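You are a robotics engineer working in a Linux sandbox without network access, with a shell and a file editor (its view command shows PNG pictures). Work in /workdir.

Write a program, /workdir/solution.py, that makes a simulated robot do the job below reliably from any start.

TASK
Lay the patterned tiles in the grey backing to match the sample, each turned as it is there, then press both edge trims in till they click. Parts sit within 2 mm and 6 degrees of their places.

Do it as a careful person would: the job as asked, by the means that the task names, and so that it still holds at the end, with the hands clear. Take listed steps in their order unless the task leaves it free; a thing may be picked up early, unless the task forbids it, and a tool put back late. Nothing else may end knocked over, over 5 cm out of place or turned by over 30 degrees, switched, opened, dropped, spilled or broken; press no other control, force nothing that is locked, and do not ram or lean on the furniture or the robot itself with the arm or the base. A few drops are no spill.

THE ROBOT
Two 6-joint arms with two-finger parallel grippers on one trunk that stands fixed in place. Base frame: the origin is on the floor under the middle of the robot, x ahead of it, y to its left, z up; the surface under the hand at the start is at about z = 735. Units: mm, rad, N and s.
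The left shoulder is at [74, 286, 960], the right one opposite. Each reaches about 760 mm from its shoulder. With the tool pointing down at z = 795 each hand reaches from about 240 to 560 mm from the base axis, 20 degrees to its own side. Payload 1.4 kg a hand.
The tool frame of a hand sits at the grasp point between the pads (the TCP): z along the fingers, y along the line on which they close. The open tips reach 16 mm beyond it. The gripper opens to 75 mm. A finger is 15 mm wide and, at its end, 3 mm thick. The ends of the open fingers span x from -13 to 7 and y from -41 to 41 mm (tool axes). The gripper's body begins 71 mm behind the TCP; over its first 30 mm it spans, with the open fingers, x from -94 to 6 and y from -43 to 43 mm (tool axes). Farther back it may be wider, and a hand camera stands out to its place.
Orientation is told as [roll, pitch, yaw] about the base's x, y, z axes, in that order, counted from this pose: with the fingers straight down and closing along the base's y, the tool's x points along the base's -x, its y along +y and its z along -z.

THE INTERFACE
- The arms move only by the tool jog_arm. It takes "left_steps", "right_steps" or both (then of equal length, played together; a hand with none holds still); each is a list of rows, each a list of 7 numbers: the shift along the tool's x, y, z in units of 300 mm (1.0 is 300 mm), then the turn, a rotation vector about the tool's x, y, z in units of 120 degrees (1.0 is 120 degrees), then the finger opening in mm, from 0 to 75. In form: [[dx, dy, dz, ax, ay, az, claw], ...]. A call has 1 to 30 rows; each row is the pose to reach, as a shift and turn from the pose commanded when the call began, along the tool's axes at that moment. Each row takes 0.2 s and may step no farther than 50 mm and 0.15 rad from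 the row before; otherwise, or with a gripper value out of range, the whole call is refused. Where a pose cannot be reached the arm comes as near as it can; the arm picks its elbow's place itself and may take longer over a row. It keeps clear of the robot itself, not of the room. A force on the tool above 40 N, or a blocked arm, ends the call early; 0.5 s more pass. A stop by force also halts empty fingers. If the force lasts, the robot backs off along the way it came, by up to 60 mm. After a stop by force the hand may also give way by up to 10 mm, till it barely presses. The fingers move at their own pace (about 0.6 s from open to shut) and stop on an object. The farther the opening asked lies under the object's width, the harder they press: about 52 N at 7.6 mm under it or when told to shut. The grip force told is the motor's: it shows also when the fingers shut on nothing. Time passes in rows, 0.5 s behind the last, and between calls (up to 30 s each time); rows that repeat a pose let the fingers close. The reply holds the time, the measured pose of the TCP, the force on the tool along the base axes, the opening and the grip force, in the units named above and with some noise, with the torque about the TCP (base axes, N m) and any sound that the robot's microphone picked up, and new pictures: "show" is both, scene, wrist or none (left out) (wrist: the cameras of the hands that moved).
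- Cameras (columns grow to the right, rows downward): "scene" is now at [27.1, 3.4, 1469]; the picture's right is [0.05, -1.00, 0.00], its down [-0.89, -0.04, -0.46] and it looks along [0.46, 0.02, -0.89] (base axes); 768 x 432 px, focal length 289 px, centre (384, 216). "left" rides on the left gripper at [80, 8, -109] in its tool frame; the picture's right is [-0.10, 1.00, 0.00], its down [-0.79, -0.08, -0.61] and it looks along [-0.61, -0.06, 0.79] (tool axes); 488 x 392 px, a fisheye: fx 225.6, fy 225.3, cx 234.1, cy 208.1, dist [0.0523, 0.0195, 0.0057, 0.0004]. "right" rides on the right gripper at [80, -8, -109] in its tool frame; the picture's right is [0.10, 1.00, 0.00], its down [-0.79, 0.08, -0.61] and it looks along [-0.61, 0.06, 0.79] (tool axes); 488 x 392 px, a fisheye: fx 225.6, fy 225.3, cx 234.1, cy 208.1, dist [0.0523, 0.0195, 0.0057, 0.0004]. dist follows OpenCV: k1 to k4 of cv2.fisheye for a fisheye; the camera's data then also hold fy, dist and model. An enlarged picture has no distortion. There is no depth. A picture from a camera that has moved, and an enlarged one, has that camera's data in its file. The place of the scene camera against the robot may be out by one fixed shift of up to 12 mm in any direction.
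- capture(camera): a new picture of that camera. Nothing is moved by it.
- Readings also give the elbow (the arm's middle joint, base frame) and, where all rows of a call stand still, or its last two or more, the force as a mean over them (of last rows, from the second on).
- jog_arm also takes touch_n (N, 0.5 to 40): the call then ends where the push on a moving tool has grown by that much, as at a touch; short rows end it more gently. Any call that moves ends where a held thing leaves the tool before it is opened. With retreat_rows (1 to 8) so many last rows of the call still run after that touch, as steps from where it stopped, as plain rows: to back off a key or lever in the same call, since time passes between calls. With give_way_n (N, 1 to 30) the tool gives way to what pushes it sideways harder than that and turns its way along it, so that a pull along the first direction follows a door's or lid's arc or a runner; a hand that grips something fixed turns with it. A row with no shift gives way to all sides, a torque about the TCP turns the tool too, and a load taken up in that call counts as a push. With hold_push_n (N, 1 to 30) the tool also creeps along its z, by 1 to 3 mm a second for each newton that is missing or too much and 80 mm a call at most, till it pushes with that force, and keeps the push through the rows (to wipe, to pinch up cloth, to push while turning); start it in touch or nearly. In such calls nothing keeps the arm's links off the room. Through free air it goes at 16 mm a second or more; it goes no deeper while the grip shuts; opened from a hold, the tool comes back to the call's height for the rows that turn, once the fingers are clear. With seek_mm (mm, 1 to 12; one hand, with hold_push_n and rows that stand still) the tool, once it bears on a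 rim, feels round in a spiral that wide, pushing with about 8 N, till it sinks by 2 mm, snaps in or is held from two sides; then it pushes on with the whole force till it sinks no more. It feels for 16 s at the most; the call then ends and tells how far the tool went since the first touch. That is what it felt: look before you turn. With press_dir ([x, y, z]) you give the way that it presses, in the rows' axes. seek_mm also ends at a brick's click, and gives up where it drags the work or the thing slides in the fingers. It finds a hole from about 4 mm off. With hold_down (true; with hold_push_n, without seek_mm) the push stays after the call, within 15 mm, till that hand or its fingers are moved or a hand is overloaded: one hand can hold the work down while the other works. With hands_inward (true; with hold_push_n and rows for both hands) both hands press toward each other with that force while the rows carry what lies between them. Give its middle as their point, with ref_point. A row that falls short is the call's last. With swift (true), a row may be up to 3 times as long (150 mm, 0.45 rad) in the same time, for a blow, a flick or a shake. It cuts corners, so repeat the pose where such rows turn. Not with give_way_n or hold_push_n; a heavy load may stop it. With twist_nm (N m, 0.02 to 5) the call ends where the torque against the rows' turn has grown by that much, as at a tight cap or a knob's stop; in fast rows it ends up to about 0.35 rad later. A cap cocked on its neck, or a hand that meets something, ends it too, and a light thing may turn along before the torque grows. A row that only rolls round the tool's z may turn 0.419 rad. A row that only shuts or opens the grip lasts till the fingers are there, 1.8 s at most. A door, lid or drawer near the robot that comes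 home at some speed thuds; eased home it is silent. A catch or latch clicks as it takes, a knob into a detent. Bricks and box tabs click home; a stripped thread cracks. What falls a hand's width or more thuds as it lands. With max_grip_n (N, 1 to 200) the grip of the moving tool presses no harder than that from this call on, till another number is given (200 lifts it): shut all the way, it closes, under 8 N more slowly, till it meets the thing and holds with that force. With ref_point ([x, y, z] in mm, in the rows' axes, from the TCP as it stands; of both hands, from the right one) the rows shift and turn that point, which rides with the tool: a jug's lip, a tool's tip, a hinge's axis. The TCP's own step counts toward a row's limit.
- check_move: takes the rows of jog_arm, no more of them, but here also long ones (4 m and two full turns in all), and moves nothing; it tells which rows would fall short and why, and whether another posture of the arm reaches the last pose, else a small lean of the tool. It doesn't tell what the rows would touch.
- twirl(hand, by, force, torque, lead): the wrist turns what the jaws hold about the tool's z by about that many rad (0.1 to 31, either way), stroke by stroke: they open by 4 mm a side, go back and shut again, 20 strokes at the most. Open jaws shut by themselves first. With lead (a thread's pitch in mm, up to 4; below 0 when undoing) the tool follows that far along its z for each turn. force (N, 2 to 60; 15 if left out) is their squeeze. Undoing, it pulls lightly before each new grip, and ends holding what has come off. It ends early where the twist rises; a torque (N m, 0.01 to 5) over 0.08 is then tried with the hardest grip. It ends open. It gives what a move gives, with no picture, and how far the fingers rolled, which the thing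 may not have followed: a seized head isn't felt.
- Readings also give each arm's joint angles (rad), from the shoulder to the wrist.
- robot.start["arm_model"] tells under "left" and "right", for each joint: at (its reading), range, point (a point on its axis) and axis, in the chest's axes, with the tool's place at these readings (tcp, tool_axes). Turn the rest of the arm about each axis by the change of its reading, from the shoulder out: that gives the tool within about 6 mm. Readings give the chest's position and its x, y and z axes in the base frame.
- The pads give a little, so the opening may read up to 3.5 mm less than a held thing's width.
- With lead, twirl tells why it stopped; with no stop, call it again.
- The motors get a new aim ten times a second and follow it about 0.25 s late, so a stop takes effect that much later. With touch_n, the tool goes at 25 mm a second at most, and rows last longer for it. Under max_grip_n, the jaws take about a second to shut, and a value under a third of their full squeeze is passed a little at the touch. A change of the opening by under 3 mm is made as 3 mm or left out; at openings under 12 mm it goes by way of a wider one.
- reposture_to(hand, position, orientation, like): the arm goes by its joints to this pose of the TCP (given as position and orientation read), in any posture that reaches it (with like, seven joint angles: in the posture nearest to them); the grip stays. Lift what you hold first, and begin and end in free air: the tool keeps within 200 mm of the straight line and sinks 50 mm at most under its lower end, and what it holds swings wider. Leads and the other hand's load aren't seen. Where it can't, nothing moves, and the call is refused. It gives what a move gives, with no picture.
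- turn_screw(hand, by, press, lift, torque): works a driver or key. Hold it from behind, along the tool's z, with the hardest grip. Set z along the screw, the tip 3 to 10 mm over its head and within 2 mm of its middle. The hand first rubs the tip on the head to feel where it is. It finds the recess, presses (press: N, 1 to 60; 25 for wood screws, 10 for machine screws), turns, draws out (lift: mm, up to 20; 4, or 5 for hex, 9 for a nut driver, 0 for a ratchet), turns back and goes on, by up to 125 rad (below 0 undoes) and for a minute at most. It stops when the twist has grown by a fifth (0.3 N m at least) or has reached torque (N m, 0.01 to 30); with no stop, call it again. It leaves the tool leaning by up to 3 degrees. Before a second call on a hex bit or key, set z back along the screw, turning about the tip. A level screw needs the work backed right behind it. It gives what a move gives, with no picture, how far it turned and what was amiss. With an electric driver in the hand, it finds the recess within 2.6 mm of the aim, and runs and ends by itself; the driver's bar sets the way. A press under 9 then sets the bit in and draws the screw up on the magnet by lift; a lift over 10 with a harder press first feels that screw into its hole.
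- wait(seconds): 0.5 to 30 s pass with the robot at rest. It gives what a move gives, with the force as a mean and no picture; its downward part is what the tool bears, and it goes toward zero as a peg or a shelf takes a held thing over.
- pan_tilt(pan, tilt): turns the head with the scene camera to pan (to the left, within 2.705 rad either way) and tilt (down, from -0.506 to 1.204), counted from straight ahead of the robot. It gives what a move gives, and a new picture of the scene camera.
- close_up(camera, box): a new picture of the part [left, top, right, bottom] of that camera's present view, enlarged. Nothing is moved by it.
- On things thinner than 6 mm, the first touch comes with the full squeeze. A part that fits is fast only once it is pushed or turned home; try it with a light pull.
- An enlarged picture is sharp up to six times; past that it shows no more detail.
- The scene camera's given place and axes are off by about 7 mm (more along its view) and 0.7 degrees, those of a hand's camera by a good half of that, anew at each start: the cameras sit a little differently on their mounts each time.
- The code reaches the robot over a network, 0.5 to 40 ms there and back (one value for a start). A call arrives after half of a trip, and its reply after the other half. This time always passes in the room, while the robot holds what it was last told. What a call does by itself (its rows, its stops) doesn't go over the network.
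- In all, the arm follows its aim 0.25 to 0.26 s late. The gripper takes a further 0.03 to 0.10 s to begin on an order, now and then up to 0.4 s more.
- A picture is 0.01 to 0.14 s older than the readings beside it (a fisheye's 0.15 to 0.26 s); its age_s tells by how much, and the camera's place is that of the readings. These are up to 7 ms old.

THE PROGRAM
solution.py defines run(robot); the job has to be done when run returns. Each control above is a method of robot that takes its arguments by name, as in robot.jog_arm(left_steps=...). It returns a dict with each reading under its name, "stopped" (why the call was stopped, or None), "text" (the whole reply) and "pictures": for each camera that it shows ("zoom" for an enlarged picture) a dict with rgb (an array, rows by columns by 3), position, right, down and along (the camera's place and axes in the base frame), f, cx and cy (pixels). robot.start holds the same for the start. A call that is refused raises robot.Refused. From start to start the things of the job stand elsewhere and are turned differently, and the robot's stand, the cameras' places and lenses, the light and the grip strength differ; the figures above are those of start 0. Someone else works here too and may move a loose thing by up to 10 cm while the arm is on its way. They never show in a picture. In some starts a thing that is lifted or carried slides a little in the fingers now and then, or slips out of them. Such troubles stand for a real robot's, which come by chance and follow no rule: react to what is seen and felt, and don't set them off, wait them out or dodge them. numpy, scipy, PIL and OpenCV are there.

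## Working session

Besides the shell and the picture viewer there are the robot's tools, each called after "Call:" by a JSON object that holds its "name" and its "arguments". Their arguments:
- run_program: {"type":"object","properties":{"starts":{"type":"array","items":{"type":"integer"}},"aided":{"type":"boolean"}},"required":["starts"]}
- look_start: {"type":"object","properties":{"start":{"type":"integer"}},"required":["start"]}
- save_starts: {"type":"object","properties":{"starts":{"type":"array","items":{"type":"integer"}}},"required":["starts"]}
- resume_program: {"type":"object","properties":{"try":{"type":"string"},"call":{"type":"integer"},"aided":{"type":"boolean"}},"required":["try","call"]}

Start 0 reads:
time_s: 0.0
left_position: [267.5, 52.7, 967.4]
left_orientation: [-0.007, 0.002, -0.002]
left_contact_force: [-0.2, -0.6, -0.5]
left_wrist_torque: [0.03, -0.01, 0.0]
left_finger_gap: 75.0
left_finger_force: 0.1
left_joint angles: [0.775, 0.305, 0.0, 1.522, 1.311, 1.564, 0.771]
left_elbow: [130.8, 229.9, 1212.1]
right_position: [286.4, -171.7, 1013.1]
right_orientation: [0.003, 0.002, 0.0]
right_contact_force: [1.0, -0.1, 0.2]
right_wrist_torque: [0.0, -0.03, -0.01]
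right_finger_gap: 75.0
right_finger_force: 0.1
right_joint angles: [0.442, 0.108, 0.0, 1.58, 1.452, 1.567, 0.442]
right_elbow: [104.1, -278.9, 1222.0]
chest position: [-0.1, 0.1, 960.3]
chest axes: [[1.0, 0.0, 0.0], [0.0, 1.0, 0.0], [0.0, 0.0, 1.0]]
head pan, tilt: [0.047, 1.089]
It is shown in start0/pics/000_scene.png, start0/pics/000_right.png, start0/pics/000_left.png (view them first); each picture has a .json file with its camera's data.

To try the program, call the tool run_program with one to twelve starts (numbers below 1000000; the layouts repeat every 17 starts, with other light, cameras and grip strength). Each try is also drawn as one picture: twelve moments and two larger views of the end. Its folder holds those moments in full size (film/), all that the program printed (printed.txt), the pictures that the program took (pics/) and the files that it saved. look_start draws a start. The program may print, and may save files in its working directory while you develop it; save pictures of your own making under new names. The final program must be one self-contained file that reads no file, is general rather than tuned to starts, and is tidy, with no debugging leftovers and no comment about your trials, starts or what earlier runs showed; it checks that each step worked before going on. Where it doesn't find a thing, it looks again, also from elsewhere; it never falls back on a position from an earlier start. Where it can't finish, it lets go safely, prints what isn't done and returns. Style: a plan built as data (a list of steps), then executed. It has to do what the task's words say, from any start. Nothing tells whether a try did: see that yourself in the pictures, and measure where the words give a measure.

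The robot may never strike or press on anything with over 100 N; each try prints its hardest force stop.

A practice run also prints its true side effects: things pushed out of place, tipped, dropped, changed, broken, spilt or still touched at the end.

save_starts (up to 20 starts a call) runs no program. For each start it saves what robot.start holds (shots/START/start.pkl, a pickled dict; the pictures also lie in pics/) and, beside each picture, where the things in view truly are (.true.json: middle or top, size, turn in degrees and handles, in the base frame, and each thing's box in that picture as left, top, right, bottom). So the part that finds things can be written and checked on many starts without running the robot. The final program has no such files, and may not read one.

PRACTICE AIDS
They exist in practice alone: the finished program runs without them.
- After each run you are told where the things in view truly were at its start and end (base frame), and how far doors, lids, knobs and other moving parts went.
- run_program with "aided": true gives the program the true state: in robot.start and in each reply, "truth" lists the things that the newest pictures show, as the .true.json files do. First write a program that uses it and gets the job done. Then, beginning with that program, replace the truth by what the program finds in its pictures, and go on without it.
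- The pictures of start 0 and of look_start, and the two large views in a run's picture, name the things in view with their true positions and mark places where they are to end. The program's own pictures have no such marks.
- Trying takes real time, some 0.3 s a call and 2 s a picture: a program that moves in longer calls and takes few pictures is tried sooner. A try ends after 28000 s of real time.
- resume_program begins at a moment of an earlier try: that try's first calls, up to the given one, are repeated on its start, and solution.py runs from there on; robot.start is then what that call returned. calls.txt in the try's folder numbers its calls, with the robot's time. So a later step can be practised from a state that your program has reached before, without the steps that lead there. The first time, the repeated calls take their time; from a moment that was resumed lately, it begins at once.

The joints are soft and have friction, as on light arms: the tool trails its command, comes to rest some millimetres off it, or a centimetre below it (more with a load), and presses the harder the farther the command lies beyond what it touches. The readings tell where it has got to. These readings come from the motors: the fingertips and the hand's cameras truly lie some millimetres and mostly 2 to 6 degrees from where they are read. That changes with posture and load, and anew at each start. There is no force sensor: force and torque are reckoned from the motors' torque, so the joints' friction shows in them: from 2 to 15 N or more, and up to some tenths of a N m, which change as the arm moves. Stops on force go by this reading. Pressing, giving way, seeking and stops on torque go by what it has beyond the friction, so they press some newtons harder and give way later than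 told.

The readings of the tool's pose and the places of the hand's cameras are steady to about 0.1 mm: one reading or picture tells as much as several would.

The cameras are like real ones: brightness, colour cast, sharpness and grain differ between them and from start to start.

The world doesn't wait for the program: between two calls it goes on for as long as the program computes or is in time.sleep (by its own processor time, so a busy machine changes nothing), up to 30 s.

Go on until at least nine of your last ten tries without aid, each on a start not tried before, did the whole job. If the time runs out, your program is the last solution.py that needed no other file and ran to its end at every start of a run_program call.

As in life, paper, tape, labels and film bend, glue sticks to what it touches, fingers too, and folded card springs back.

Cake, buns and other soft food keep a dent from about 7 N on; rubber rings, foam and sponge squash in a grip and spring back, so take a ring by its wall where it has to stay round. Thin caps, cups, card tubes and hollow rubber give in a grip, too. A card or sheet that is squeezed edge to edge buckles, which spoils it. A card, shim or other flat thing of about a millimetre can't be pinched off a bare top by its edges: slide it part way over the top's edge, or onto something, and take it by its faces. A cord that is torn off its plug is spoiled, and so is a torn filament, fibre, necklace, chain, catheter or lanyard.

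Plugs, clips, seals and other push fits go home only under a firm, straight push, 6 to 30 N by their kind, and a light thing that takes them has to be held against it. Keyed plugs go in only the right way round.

```bash
cd /workdir; ls -laR . | head -50; for f in start0/pics/*.json; do echo $f; cat $f; echo; done; nproc; free -g; python3 -c "import cv2, numpy, scipy; print(cv2.__version__, numpy.__version__, scipy.__version__)"
```

```text
.:
total 16
drwxr-xr-x  4 agent agent 4096 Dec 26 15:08 .
drwxr-xr-x 22 root  root  4096 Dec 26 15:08 ..
drwxr-xr-x  2 agent agent 4096 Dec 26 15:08 pics
drwxr-xr-x  3 agent agent 4096 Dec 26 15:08 start0

./pics:
total 8
drwxr-xr-x 2 agent agent 4096 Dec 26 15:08 .
drwxr-xr-x 4 agent agent 4096 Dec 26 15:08 ..

./start0:
total 12
drwxr-xr-x 3 agent agent 4096 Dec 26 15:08 .
drwxr-xr-x 4 agent agent 4096 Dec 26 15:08 ..
drwxr-xr-x 2 agent agent 4096 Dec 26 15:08 pics

./start0/pics:
total 1048
drwxr-xr-x 2 agent agent   4096 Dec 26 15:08 .
drwxr-xr-x 3 agent agent   4096 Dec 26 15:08 ..
-rw-r--r-- 1 agent agent    271 Jan  1  1970 000_left.json
-rw-r--r-- 1 agent agent 305959 Jan  1  1970 000_left.png
-rw-r--r-- 1 agent agent    271 Jan  1  1970 000_right.json
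-rw-r--r-- 1 agent agent 291402 Jan  1  1970 000_right.png
-rw-r--r-- 1 agent agent    193 Jan  1  1970 000_scene.json
-rw-r--r-- 1 agent agent 447472 Jan  1  1970 000_scene.png
start0/pics/000_left.json
{"position": [188.1, 61.8, 1077.6], "right": [0.1009, 0.9949, -0.0071], "down": [0.7875, -0.0755, 0.6116], "along": [0.608, -0.0673, -0.7911], "f": 225.6, "cx": 234.1, "cy": 208.1, "fy": 225.3, "dist": [0.0523, 0.0195, 0.0057, 0.0004], "model": "fisheye", "age_s": 0.234}
start0/pics/000_right.json
{"position": [206.3, -180.4, 1122.9], "right": [-0.0973, 0.9953, 0.005], "down": [0.7877, 0.0739, 0.6116], "along": [0.6082, 0.0635, -0.7912], "f": 225.6, "cx": 234.1, "cy": 208.1, "fy": 225.3, "dist": [0.0523, 0.0195, 0.0057, 0.0004], "model": "fisheye", "age_s": 0.228}
start0/pics/000_scene.json
{"position": [27.1, 3.4, 1469.0], "right": [0.0469, -0.9989, 0.0], "down": [-0.8852, -0.0416, -0.4633], "along": [0.4628, 0.0217, -0.8862], "f": 289.4, "cx": 384.0, "cy": 216.0, "age_s": 0.049}
2
               total        used        free      shared  buff/cache   available
Mem:               3           0           3           0           0           3
Swap:              0           0           0
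4.12.0 2.3.5 1.16.1
```

View /workdir/start0/pics/000_scene.png

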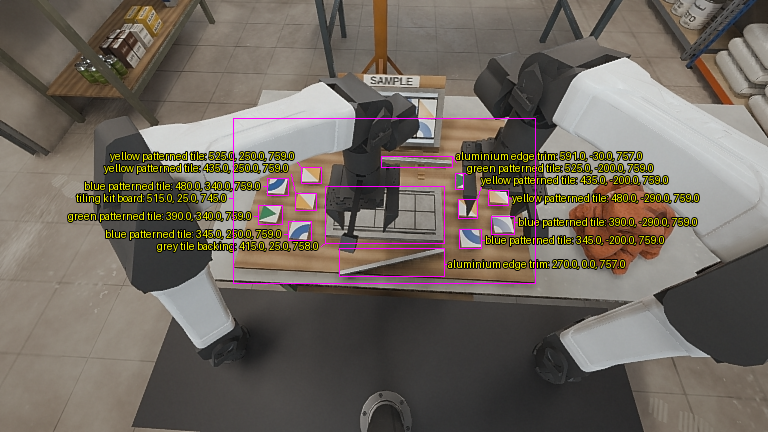

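View /workdir/start0/pics/000_right.png

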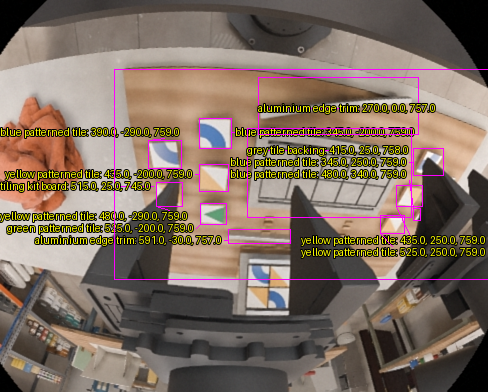

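View /workdir/start0/pics/000_left.png

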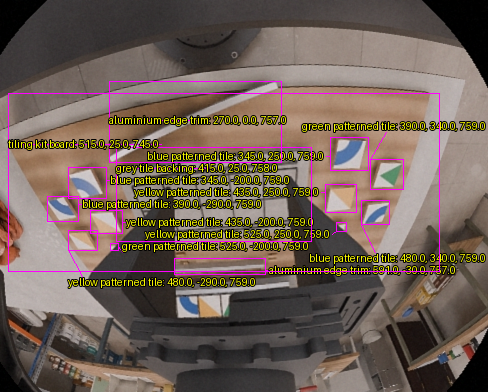

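Call:
{"name": "save_starts", "arguments": {"starts": [0,1,2,3,4,5,6,7,8,9,10,11,12,13,14,15,16]}}

```text
shots/0: start.pkl, pics/000_scene.true.json, pics/000_right.true.json, pics/000_left.true.json
shots/1: start.pkl, pics/000_scene.true.json, pics/000_right.true.json, pics/000_left.true.json
shots/2: start.pkl, pics/000_scene.true.json, pics/000_right.true.json, pics/000_left.true.json
shots/3: start.pkl, pics/000_scene.true.json, pics/000_right.true.json, pics/000_left.true.json
shots/4: start.pkl, pics/000_scene.true.json, pics/000_right.true.json, pics/000_left.true.json
shots/5: start.pkl, pics/000_scene.true.json, pics/000_right.true.json, pics/000_left.true.json
shots/6: start.pkl, pics/000_scene.true.json, pics/000_right.true.json, pics/000_left.true.json
shots/7: start.pkl, pics/000_scene.true.json, pics/000_right.true.json, pics/000_left.true.json
shots/8: start.pkl, pics/000_scene.true.json, pics/000_right.true.json, pics/000_left.true.json
shots/9: start.pkl, pics/000_scene.true.json, pics/000_right.true.json, pics/000_left.true.json
shots/10: start.pkl, pics/000_scene.true.json, pics/000_right.true.json, pics/000_left.true.json
shots/11: start.pkl, pics/000_scene.true.json, pics/000_right.true.json, pics/000_left.true.json
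shots/12: start.pkl, pics/000_scene.true.json, pics/000_right.true.json, pics/000_left.true.json
shots/13: start.pkl, pics/000_scene.true.json, pics/000_right.true.json, pics/000_left.true.json
shots/14: start.pkl, pics/000_scene.true.json, pics/000_right.true.json, pics/000_left.true.json
shots/15: start.pkl, pics/000_scene.true.json, pics/000_right.true.json, pics/000_left.true.json
shots/16: start.pkl, pics/000_scene.true.json, pics/000_right.true.json, pics/000_left.true.json
```

Call:
{"name": "look_start", "arguments": {"start": 1}}

```text
time_s: 0.0
left_position: [307.0, 128.8, 967.1]
left_orientation: [-0.009, 0.0, -0.005]
left_contact_force: [-0.7, -0.9, -0.3]
left_wrist_torque: [0.02, 0.01, 0.03]
left_finger_gap: 75.1
left_finger_force: 0.1
left_joint angles: [0.529, 0.248, 0.0, 1.597, 1.292, 1.564, 0.524]
left_elbow: [133.0, 257.0, 1216.0]
right_position: [345.9, -190.9, 966.7]
right_orientation: [-0.004, -0.002, 0.002]
right_contact_force: [-0.1, -0.4, -0.1]
right_wrist_torque: [-0.01, 0.01, -0.03]
right_finger_gap: 75.1
right_finger_force: 0.0
right_joint angles: [0.321, 0.29, 0.0, 1.546, 1.306, 1.574, 0.319]
right_elbow: [150.2, -270.1, 1213.0]
chest position: [-0.1, 0.1, 960.1]
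chest axes: [[1.0, 0.0, 0.0], [0.0, 1.0, 0.0], [0.0, 0.0, 1.0]]
head pan, tilt: [0.234, 1.147]
pictures: runs/002_start1/pics/000_scene.png, runs/002_start1/pics/000_right.png, runs/002_start1/pics/000_left.png
```

```bash
cd /workdir; ls shots/0 shots/0/pics; python3 -c "
import json
for s in [0,1]:
    d=json.load(open(f'shots/{s}/pics/000_scene.true.json'))
    print(type(d))
    for t in (d if isinstance(d,list) else d.items()): print(t)
import pickle
p=pickle.load(open('shots/0/start.pkl','rb'))
for k,v in p.items():
    if k=='pictures':
        for c,q in v.items(): print(c,{a:(b if a!='rgb' else b.shape) for a,b in q.items()})
    else: print(k,':',v)
"
```

```text
shots/0:
pics
start.pkl

shots/0/pics:
000_left.json
000_left.png
000_left.true.json
000_right.json
000_right.png
000_right.true.json
000_scene.json
000_scene.png
000_scene.true.json
<class 'dict'>
('time_s', 0.0)
('things', [{'name': 'yellow patterned tile', 'centre': [435.0, -200.0, 759.0], 'size': [50.0, 50.0, 8.0], 'yaw': 87.0, 'tilt': 0, 'foot_top_z': [755.0, 763.0], 'box': [458, 199, 477, 218]}, {'name': 'blue patterned tile', 'centre': [345.0, 250.0, 759.0], 'size': [50.0, 50.0, 8.0], 'yaw': -93.0, 'tilt': 0, 'foot_top_z': [755.0, 763.0], 'box': [288, 221, 311, 240]}, {'name': 'green patterned tile', 'centre': [390.0, 340.0, 759.0], 'size': [50.0, 50.0, 8.0], 'yaw': 177.0, 'tilt': 0, 'foot_top_z': [755.0, 763.0], 'box': [258, 205, 282, 224]}, {'name': 'blue patterned tile', 'centre': [390.0, -290.0, 759.0], 'size': [50.0, 50.0, 8.0], 'yaw': -177.0, 'tilt': 0, 'foot_top_z': [755.0, 763.0], 'box': [491, 216, 514, 234]}, {'name': 'yellow patterned tile', 'centre': [435.0, 250.0, 759.0], 'size': [50.0, 50.0, 8.0], 'yaw': -90.0, 'tilt': 0, 'foot_top_z': [755.0, 763.0], 'box': [295, 193, 316, 210]},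 {'name': 'blue patterned tile', 'centre': [345.0, -200.0, 759.0], 'size': [50.0, 50.0, 8.0], 'yaw': 3.0, 'tilt': 0, 'foot_top_z': [755.0, 763.0], 'box': [459, 229, 481, 248]}, {'name': 'yellow patterned tile', 'centre': [480.0, -290.0, 759.0], 'size': [50.0, 50.0, 8.0], 'yaw': -93.0, 'tilt': 0, 'foot_top_z': [755.0, 763.0], 'box': [488, 190, 508, 205]}, {'name': 'green patterned tile', 'centre': [525.0, -200.0, 759.0], 'size': [50.0, 50.0, 8.0], 'yaw': -180.0, 'tilt': 0, 'foot_top_z': [755.0, 763.0], 'box': [455, 173, 463, 189]}, {'name': 'yellow patterned tile', 'centre': [525.0, 250.0, 759.0], 'size': [50.0, 50.0, 8.0], 'yaw': 93.0, 'tilt': 0, 'foot_top_z': [755.0, 763.0], 'box': [301, 167, 321, 183]}, {'name': 'blue patterned tile', 'centre': [480.0, 340.0, 759.0], 'size': [50.0, 50.0, 8.0], 'yaw': 90.0, 'tilt': 0, 'foot_top_z': [755.0, 763.0], 'box': [267, 178, 288, 195]}, {'name': 'aluminium edge trim', 'centre': [270.0, 0.0, 757.0], 'size': [270.0, 11.0, 21.0], 'yaw': -74.0, 'tilt': 0, 'foot_top_z': [747.0, 768.0], 'box': [339, 248, 444, 276]}, {'name': 'aluminium edge trim', 'centre': [591.0, -30.0, 757.0], 'size': [270.0, 11.0, 21.0], 'yaw': -92.0, 'tilt': 0, 'foot_top_z': [747.0, 768.0], 'box': [381, 156, 452, 167]}, {'name': 'grey tile backing', 'centre': [415.0, 25.0, 758.0], 'size': [310.0, 164.0, 22.0], 'yaw': -90.0, 'tilt': 0, 'foot_top_z': [747.0, 769.0], 'box': [325, 186, 444, 243]}, {'name': 'tiling kit board', 'centre': [515.0, 25.0, 745.0], 'size': [760.0, 550.0, 20.0], 'yaw': -90.0, 'tilt': 0, 'foot_top_z': [735.0, 755.0], 'box': [233, 118, 535, 283]}])
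<class 'dict'>
('time_s', 0.0)
('things', [{'name': 'yellow patterned tile', 'centre': [385.0, -150.0, 759.0], 'size': [50.0, 50.0, 8.0], 'yaw': 87.0, 'tilt': 0, 'foot_top_z': [755.0, 763.0], 'box': [476, 208, 500, 232]}, {'name': 'blue patterned tile', 'centre': [295.0, 300.0, 759.0], 'size': [50.0, 50.0, 8.0], 'yaw': -93.0, 'tilt': 0, 'foot_top_z': [755.0, 763.0], 'box': [286, 201, 313, 225]}, {'name': 'green patterned tile', 'centre': [340.0, 390.0, 759.0], 'size': [50.0, 50.0, 8.0], 'yaw': 177.0, 'tilt': 0, 'foot_top_z': [755.0, 763.0], 'box': [259, 179, 286, 202]}, {'name': 'blue patterned tile', 'centre': [340.0, -240.0, 759.0], 'size': [50.0, 50.0, 8.0], 'yaw': -177.0, 'tilt': 0, 'foot_top_z': [755.0, 763.0], 'box': [513, 233, 536, 258]}, {'name': 'yellow patterned tile', 'centre': [385.0, 300.0, 759.0], 'size': [50.0, 50.0, 8.0], 'yaw': -90.0, 'tilt': 0, 'foot_top_z': [755.0, 763.0], 'box': [299, 172, 324, 193]}, {'name': 'blue patterned tile', 'centre': [295.0, -150.0, 759.0], 'size': [50.0, 50.0, 8.0], 'yaw': 3.0, 'tilt': 0, 'foot_top_z': [755.0, 763.0], 'box': [472, 242, 496, 267]}, {'name': 'yellow patterned tile', 'centre': [430.0, -240.0, 759.0], 'size': [50.0, 50.0, 8.0], 'yaw': -93.0, 'tilt': 0, 'foot_top_z': [755.0, 763.0], 'box': [514, 200, 538, 224]}, {'name': 'green patterned tile', 'centre': [475.0, -150.0, 759.0], 'size': [50.0, 50.0, 8.0], 'yaw': 180.0, 'tilt': 0, 'foot_top_z': [755.0, 763.0], 'box': [480, 178, 502, 200]}, {'name': 'yellow patterned tile', 'centre': [475.0, 300.0, 759.0], 'size': [50.0, 50.0, 8.0], 'yaw': 93.0, 'tilt': 0, 'foot_top_z': [755.0, 763.0], 'box': [311, 145, 327, 164]}, {'name': 'blue patterned tile', 'centre': [430.0, 390.0, 759.0], 'size': [50.0, 50.0, 8.0], 'yaw': 90.0, 'tilt': 0, 'foot_top_z': [755.0, 763.0], 'box':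 [273, 151, 298, 172]}, {'name': 'aluminium edge trim', 'centre': [223.0, -37.0, 757.0], 'size': [270.0, 11.0, 21.0], 'yaw': -94.0, 'tilt': 0, 'foot_top_z': [747.0, 768.0], 'box': [373, 253, 491, 294]}, {'name': 'aluminium edge trim', 'centre': [554.0, -101.0, 757.0], 'size': [270.0, 11.0, 21.0], 'yaw': 79.0, 'tilt': 0, 'foot_top_z': [747.0, 768.0], 'box': [428, 140, 520, 179]}, {'name': 'grey tile backing', 'centre': [365.0, 75.0, 758.0], 'size': [310.0, 164.0, 22.0], 'yaw': -90.0, 'tilt': 0, 'foot_top_z': [747.0, 769.0], 'box': [325, 168, 463, 254]}, {'name': 'tiling kit board', 'centre': [465.0, 75.0, 745.0], 'size': [760.0, 550.0, 20.0], 'yaw': -90.0, 'tilt': 0, 'foot_top_z': [735.0, 755.0], 'box': [232, 82, 552, 317]}, {'name': 'finished border sample', 'centre': [660.0, 75.0, 830.0], 'size': [310.0, 150.0, 166.0], 'yaw': -90.0, 'tilt': 0, 'foot_top_z': [747.0, 913.0], 'box': [379, 53, 491, 152]}, {'name': 'orange work t-shirt', 'centre': [360.0, -554.0, 776.0], 'corners': [[365.0, -434.0, 742.0], [220.0, -512.0, 747.0], [346.0, -667.0, 764.0], [500.0, -555.0, 737.0]], 'top_z': 876.0, 'own_corners': [[224.0, -510.0, 737.0], [360.0, -536.0, 736.0], [274.0, -631.0, 738.0], [290.0, -475.0, 736.0]], 'lies_open': 0.13, 'neck': [499.0, -563.0, 744.0], 'box': [605, 215, 719, 322]}])
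stopped : None
text : time_s: 0.0
left_position: [267.5, 52.7, 967.4]
left_orientation: [-0.007, 0.002, -0.002]
left_contact_force: [-0.2, -0.6, -0.5]
left_wrist_torque: [0.03, -0.01, 0.0]
left_finger_gap: 75.0
left_finger_force: 0.1
left_joint angles: [0.775, 0.305, 0.0, 1.522, 1.311, 1.564, 0.771]
left_elbow: [130.8, 229.9, 1212.1]
right_position: [286.4, -171.7, 1013.1]
right_orientation: [0.003, 0.002, 0.0]
right_contact_force: [1.0, -0.1, 0.2]
right_wrist_torque: [0.0, -0.03, -0.01]
right_finger_gap: 75.0
right_finger_force: 0.1
right_joint angles: [0.442, 0.108, 0.0, 1.58, 1.452, 1.567, 0.442]
right_elbow: [104.1, -278.9, 1222.0]
chest position: [-0.1, 0.1, 960.3]
chest axes: [[1.0, 0.0, 0.0], [0.0, 1.0, 0.0], [0.0, 0.0, 1.0]]
head pan, tilt: [0.047, 1.089]
time_s : 0.0
left_position : [267.5, 52.7, 967.4]
left_orientation : [-0.007, 0.002, -0.002]
left_contact_force : [-0.2, -0.6, -0.5]
left_wrist_torque : [0.03, -0.01, 0.0]
left_finger_gap : 75.0
left_finger_force : 0.1
left_joint angles : [0.775, 0.305, 0.0, 1.522, 1.311, 1.564, 0.771]
left_elbow : [130.8, 229.9, 1212.1]
right_position : [286.4, -171.7, 1013.1]
right_orientation : [0.003, 0.002, 0.0]
right_contact_force : [1.0, -0.1, 0.2]
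right_wrist_torque : [0.0, -0.03, -0.01]
right_finger_gap : 75.0
right_finger_force : 0.1
right_joint angles : [0.442, 0.108, 0.0, 1.58, 1.452, 1.567, 0.442]
right_elbow : [104.1, -278.9, 1222.0]
chest position : [-0.1, 0.1, 960.3]
chest axes : [[1.0, 0.0, 0.0], [0.0, 1.0, 0.0], [0.0, 0.0, 1.0]]
head pan, tilt : [0.047, 1.089]
scene {'position': array([  27.1,    3.4, 1469. ]), 'right': array([ 0.0469, -0.9989,  0.    ]), 'down': array([-0.8852, -0.0416, -0.4633]), 'along': array([ 0.4628,  0.0217, -0.8862]), 'f': 289.4, 'cx': 384.0, 'cy': 216.0, 'age_s': 0.049, 'rgb': (432, 768, 3)}
right {'position': array([ 206.3, -180.4, 1122.9]), 'right': array([-0.0973,  0.9953,  0.005 ]), 'down': array([0.7877, 0.0739, 0.6116]), 'along': array([ 0.6082,  0.0635, -0.7912]), 'f': 225.6, 'cx': 234.1, 'cy': 208.1, 'fy': 225.3, 'dist': array([0.0523, 0.0195, 0.0057, 0.0004]), 'model': 'fisheye', 'age_s': 0.228, 'rgb': (392, 488, 3)}
left {'position': array([ 188.1,   61.8, 1077.6]), 'right': array([ 0.1009,  0.9949, -0.0071]), 'down': array([ 0.7875, -0.0755,  0.6116]), 'along': array([ 0.608 , -0.0673, -0.7911]), 'f': 225.6, 'cx': 234.1, 'cy': 208.1, 'fy': 225.3, 'dist': array([0.0523, 0.0195, 0.0057, 0.0004]), 'model': 'fisheye', 'age_s': 0.234, 'rgb': (392, 488, 3)}
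arm_model : {'left': {'at': [0.77405, 0.30561, 0.0, 1.52123, 1.31004, 1.56469, 0.77161], 'range': [[-2.58309, 3.01942], [-1.53589, 2.05949], [0.0, 0.0], [0.03491, 3.05433], [-1.53589, 1.53589], [0.03491, 3.10669], [-2.05949, 2.05949]], 'point': [[60.0, 300.0, -40.9], [74.3, 286.0, 0.0], [74.3, 286.0, 0.0], [131.1, 230.5, 251.8], [311.4, 54.1, 247.7], [339.9, 26.3, 173.9], [311.7, 53.7, 138.4]], 'axis': [[0.0, 0.0, -1.0], [0.6991, 0.715, 0.0], [0.0, 0.0, 0.0], [0.6991, 0.715, 0.0], [0.6991, 0.715, 0.0], [0.715, -0.6991, 0.0047], [0.001, 0.0077, 1.0]], 'slides': [False, False, False, False, False, False, False], 'tcp': [267.5, 52.7, 7.5], 'tool_axes': [[-1.0, 0.0025, 0.001], [0.0024, 1.0, -0.0077], [-0.001, -0.0077, -1.0]]}, 'right': {'at': [0.44122, 0.10891, 0.0, 1.57935, 1.45246, 1.56678, 0.4407], 'range': [[-2.58309, 3.01942], [-1.53589, 2.05949], [0.0, 0.0], [0.03491, 3.05433], [-1.53589, 1.53589], [0.03491, 3.10669], [-2.05949, 2.05949]], 'point': [[60.0, -300.0, -40.9], [78.1, -291.4, 0.0], [78.1, -291.4, 0.0], [104.0, -279.2, 262.4], [330.4, -172.3, 293.3], [366.2, -155.4, 219.4], [330.4, -172.1, 184.0]], 'axis': [[0.0, 0.0, 1.0], [-0.427, 0.9043, 0.0], [0.0, 0.0, 0.0], [-0.427, 0.9043, 0.0], [-0.427, 0.9043, 0.0], [-0.9043, -0.427, -0.0009], [-0.0009, 0.004, -1.0]], 'slides': [False, False, False, False, False, False, False], 'tcp': [286.3, -171.6, 53.1], 'tool_axes': [[-1.0, -0.0005, 0.0009], [-0.0005, 1.0, 0.004], [-0.0009, 0.004, -1.0]]}}
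```

View /workdir/runs/002_start1/pics/000_scene.png

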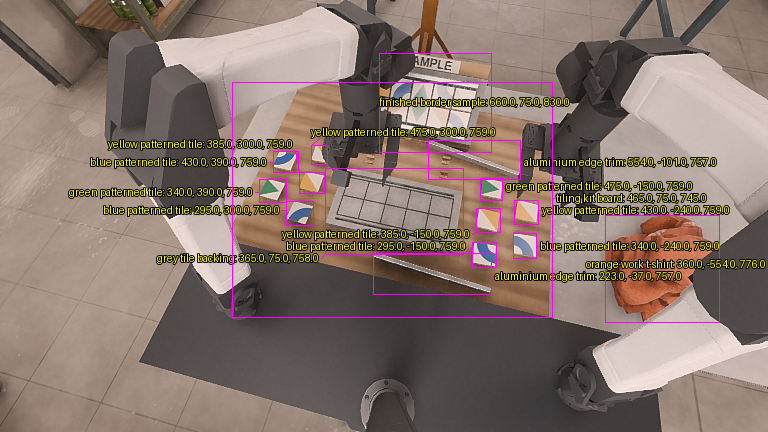

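```bash
cd /workdir; python3 -c "
import json,pickle
for s in range(17):
    T={}
    for c in ['scene','left','right']:
        d=json.load(open(f'shots/{s}/pics/000_{c}.true.json'))
        for t in d['things']:
            T[(t['name'],tuple(t['centre']))]=t
    p=pickle.load(open(f'shots/{s}/start.pkl','rb'))
    print('==',s,p['left_position'],p['right_position'],p['head pan, tilt'],p['chest position'], p['pictures']['scene']['f'],p['pictures']['left']['f'])
    b=[t for t in T.values() if 'backing' in t['name']][0]
    for t in sorted(T.values(),key=lambda t:(t['name'],t['centre'])):
        if 'tile' in t['name'] and 'patterned' in t['name']: continue
        print('   ',t['name'],t['centre'],t.get('size'),t.get('yaw'),t.get('tilt'),t.get('foot_top_z'))
    print('    tiles',[(t['name'][0],int(t['centre'][0]-b['centre'][0]),int(t['centre'][1]-b['centre'][1]),int(t['yaw'])) for t in sorted(T.values(),key=lambda t:(t['centre'][1],t['centre'][0])) if 'patterned' in t['name']])
"
python3 -c "
from PIL import Image
ims=[Image.open(f'/workdir/shots/{s}/pics/000_scene.png').crop((150,30,650,330)) for s in range(17)]
W=Image.new('RGB',(2000,1500))
for i,im in enumerate(ims): W.paste(im,((i%4)*500,(i//4)*300))
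W.save('/tmp/all.png')
"
```

```text
== 0 [267.5, 52.7, 967.4] [286.4, -171.7, 1013.1] [0.047, 1.089] [-0.1, 0.1, 960.3] 289.4 225.6
    aluminium edge trim [270.0, 0.0, 757.0] [270.0, 11.0, 21.0] -74.0 0 [747.0, 768.0]
    aluminium edge trim [591.0, -30.0, 757.0] [270.0, 11.0, 21.0] -92.0 0 [747.0, 768.0]
    grey tile backing [415.0, 25.0, 758.0] [310.0, 164.0, 22.0] -90.0 0 [747.0, 769.0]
    tiling kit board [515.0, 25.0, 745.0] [760.0, 550.0, 20.0] -90.0 0 [735.0, 755.0]
    tiles [('b', -25, -315, -177), ('y', 65, -315, -93), ('b', -70, -225, 3), ('y', 20, -225, 87), ('g', 110, -225, -180), ('b', -70, 225, -93), ('y', 20, 225, -90), ('y', 110, 225, 93), ('g', -25, 315, 177), ('b', 65, 315, 90)]
== 1 [307.0, 128.8, 967.1] [345.9, -190.9, 966.7] [0.234, 1.147] [-0.1, 0.1, 960.1] 317.6 225.6
    aluminium edge trim [223.0, -37.0, 757.0] [270.0, 11.0, 21.0] -94.0 0 [747.0, 768.0]
    aluminium edge trim [554.0, -101.0, 757.0] [270.0, 11.0, 21.0] 79.0 0 [747.0, 768.0]
    finished border sample [660.0, 75.0, 830.0] [310.0, 150.0, 166.0] -90.0 0 [747.0, 913.0]
    grey tile backing [365.0, 75.0, 758.0] [310.0, 164.0, 22.0] -90.0 0 [747.0, 769.0]
    orange work t-shirt [360.0, -554.0, 776.0] None None None None
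    tiling kit board [465.0, 75.0, 745.0] [760.0, 550.0, 20.0] -90.0 0 [735.0, 755.0]
    tiles [('b', -25, -315, -177), ('y', 65, -315, -93), ('b', -70, -225, 3), ('y', 20, -225, 87), ('g', 110, -225, 180), ('b', -70, 225, -93), ('y', 20, 225, -90), ('y', 110, 225, 93), ('g', -25, 315, 177), ('b', 65, 315, 90)]
== 2 [347.9, 185.0, 967.0] [303.4, -139.3, 996.9] [0.365, 1.117] [-0.0, -0.1, 959.9] 312.8 225.6
    aluminium edge trim [252.0, -24.0, 757.0] [270.0, 11.0, 21.0] -91.0 0 [747.0, 768.0]
    aluminium edge trim [548.0, 76.0, 757.0] [270.0, 11.0, 21.0] -94.0 0 [747.0, 768.0]
    finished border sample [710.0, 125.0, 830.0] [310.0, 150.0, 166.0] -90.0 0 [747.0, 913.0]
    grey tile backing [415.0, 125.0, 758.0] [310.0, 164.0, 22.0] -90.0 0 [747.0, 769.0]
    orange work t-shirt [410.0, -504.0, 776.0] None None None None
    tiling kit board [515.0, 125.0, 745.0] [760.0, 550.0, 20.0] -90.0 0 [735.0, 755.0]
    tiles [('b', -25, -315, -177), ('y', 65, -315, -93), ('b', -70, -225, 3), ('y', 20, -225, 87), ('g', 110, -225, -180), ('b', -70, 225, -93), ('y', 20, 225, -90), ('y', 110, 225, 93), ('g', -25, 315, 177), ('b', 65, 315, 90)]
== 3 [290.3, 164.7, 1031.8] [268.6, -456.2, 965.1] [0.347, 0.874] [0.0, 0.0, 960.0] 326.2 225.6
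    aluminium edge trim [595.0, 125.0, 757.0] [270.0, 11.0, 21.0] -90.0 0 [747.0, 768.0]
    aluminium edge trim [659.0, 100.0, 757.0] [270.0, 11.0, 21.0] -89.0 0 [747.0, 768.0]
    grey tile backing [465.0, 125.0, 758.0] [310.0, 164.0, 22.0] -90.0 0 [747.0, 769.0]
    orange work t-shirt [460.0, -504.0, 776.0] None None None None
    tiling kit board [565.0, 125.0, 745.0] [760.0, 550.0, 20.0] -90.0 0 [735.0, 755.0]
    tiles [('b', -25, -315, -177), ('y', 65, -315, -93), ('b', -70, -225, 3), ('y', 20, -225, 87), ('g', 110, -225, -180), ('b', -70, 225, -93), ('y', 20, 225, -90), ('y', 110, 225, 93), ('g', -25, 315, 177), ('b', 65, 315, 90)]
== 4 [289.1, 423.2, 965.7] [291.2, -162.7, 1024.4] [0.12, 1.066] [-0.0, -0.0, 960.1] 341.6 225.6
    aluminium edge trim [545.0, 25.0, 757.0] [270.0, 11.0, 21.0] -90.0 0 [747.0, 768.0]
    aluminium edge trim [608.0, -144.0, 757.0] [270.0, 11.0, 21.0] -92.0 0 [747.0, 768.0]
    grey tile backing [415.0, 25.0, 758.0] [310.0, 164.0, 22.0] -90.0 0 [747.0, 769.0]
    tiling kit board [515.0, 25.0, 745.0] [760.0, 550.0, 20.0] -90.0 0 [735.0, 755.0]
    tiles [('b', -25, -315, -177), ('y', 65, -315, -93), ('b', -70, -225, 3), ('y', 20, -225, 87), ('g', 110, -225, -180), ('b', -70, 225, -93), ('y', 20, 225, -90), ('y', 110, 225, 93), ('g', -25, 315, 177), ('b', 65, 315, 90)]Traceback (most recent call last):
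  File "<string>", line 10, in <module>
    print('==',s,p['left_position'],p['right_position'],p['head pan, tilt'],p['chest position'], p['pictures']['scene']['f'],p['pictures']['left']['f'])
                                                        ~^^^^^^^^^^^^^^^^^^
KeyError: 'head pan, tilt'
```

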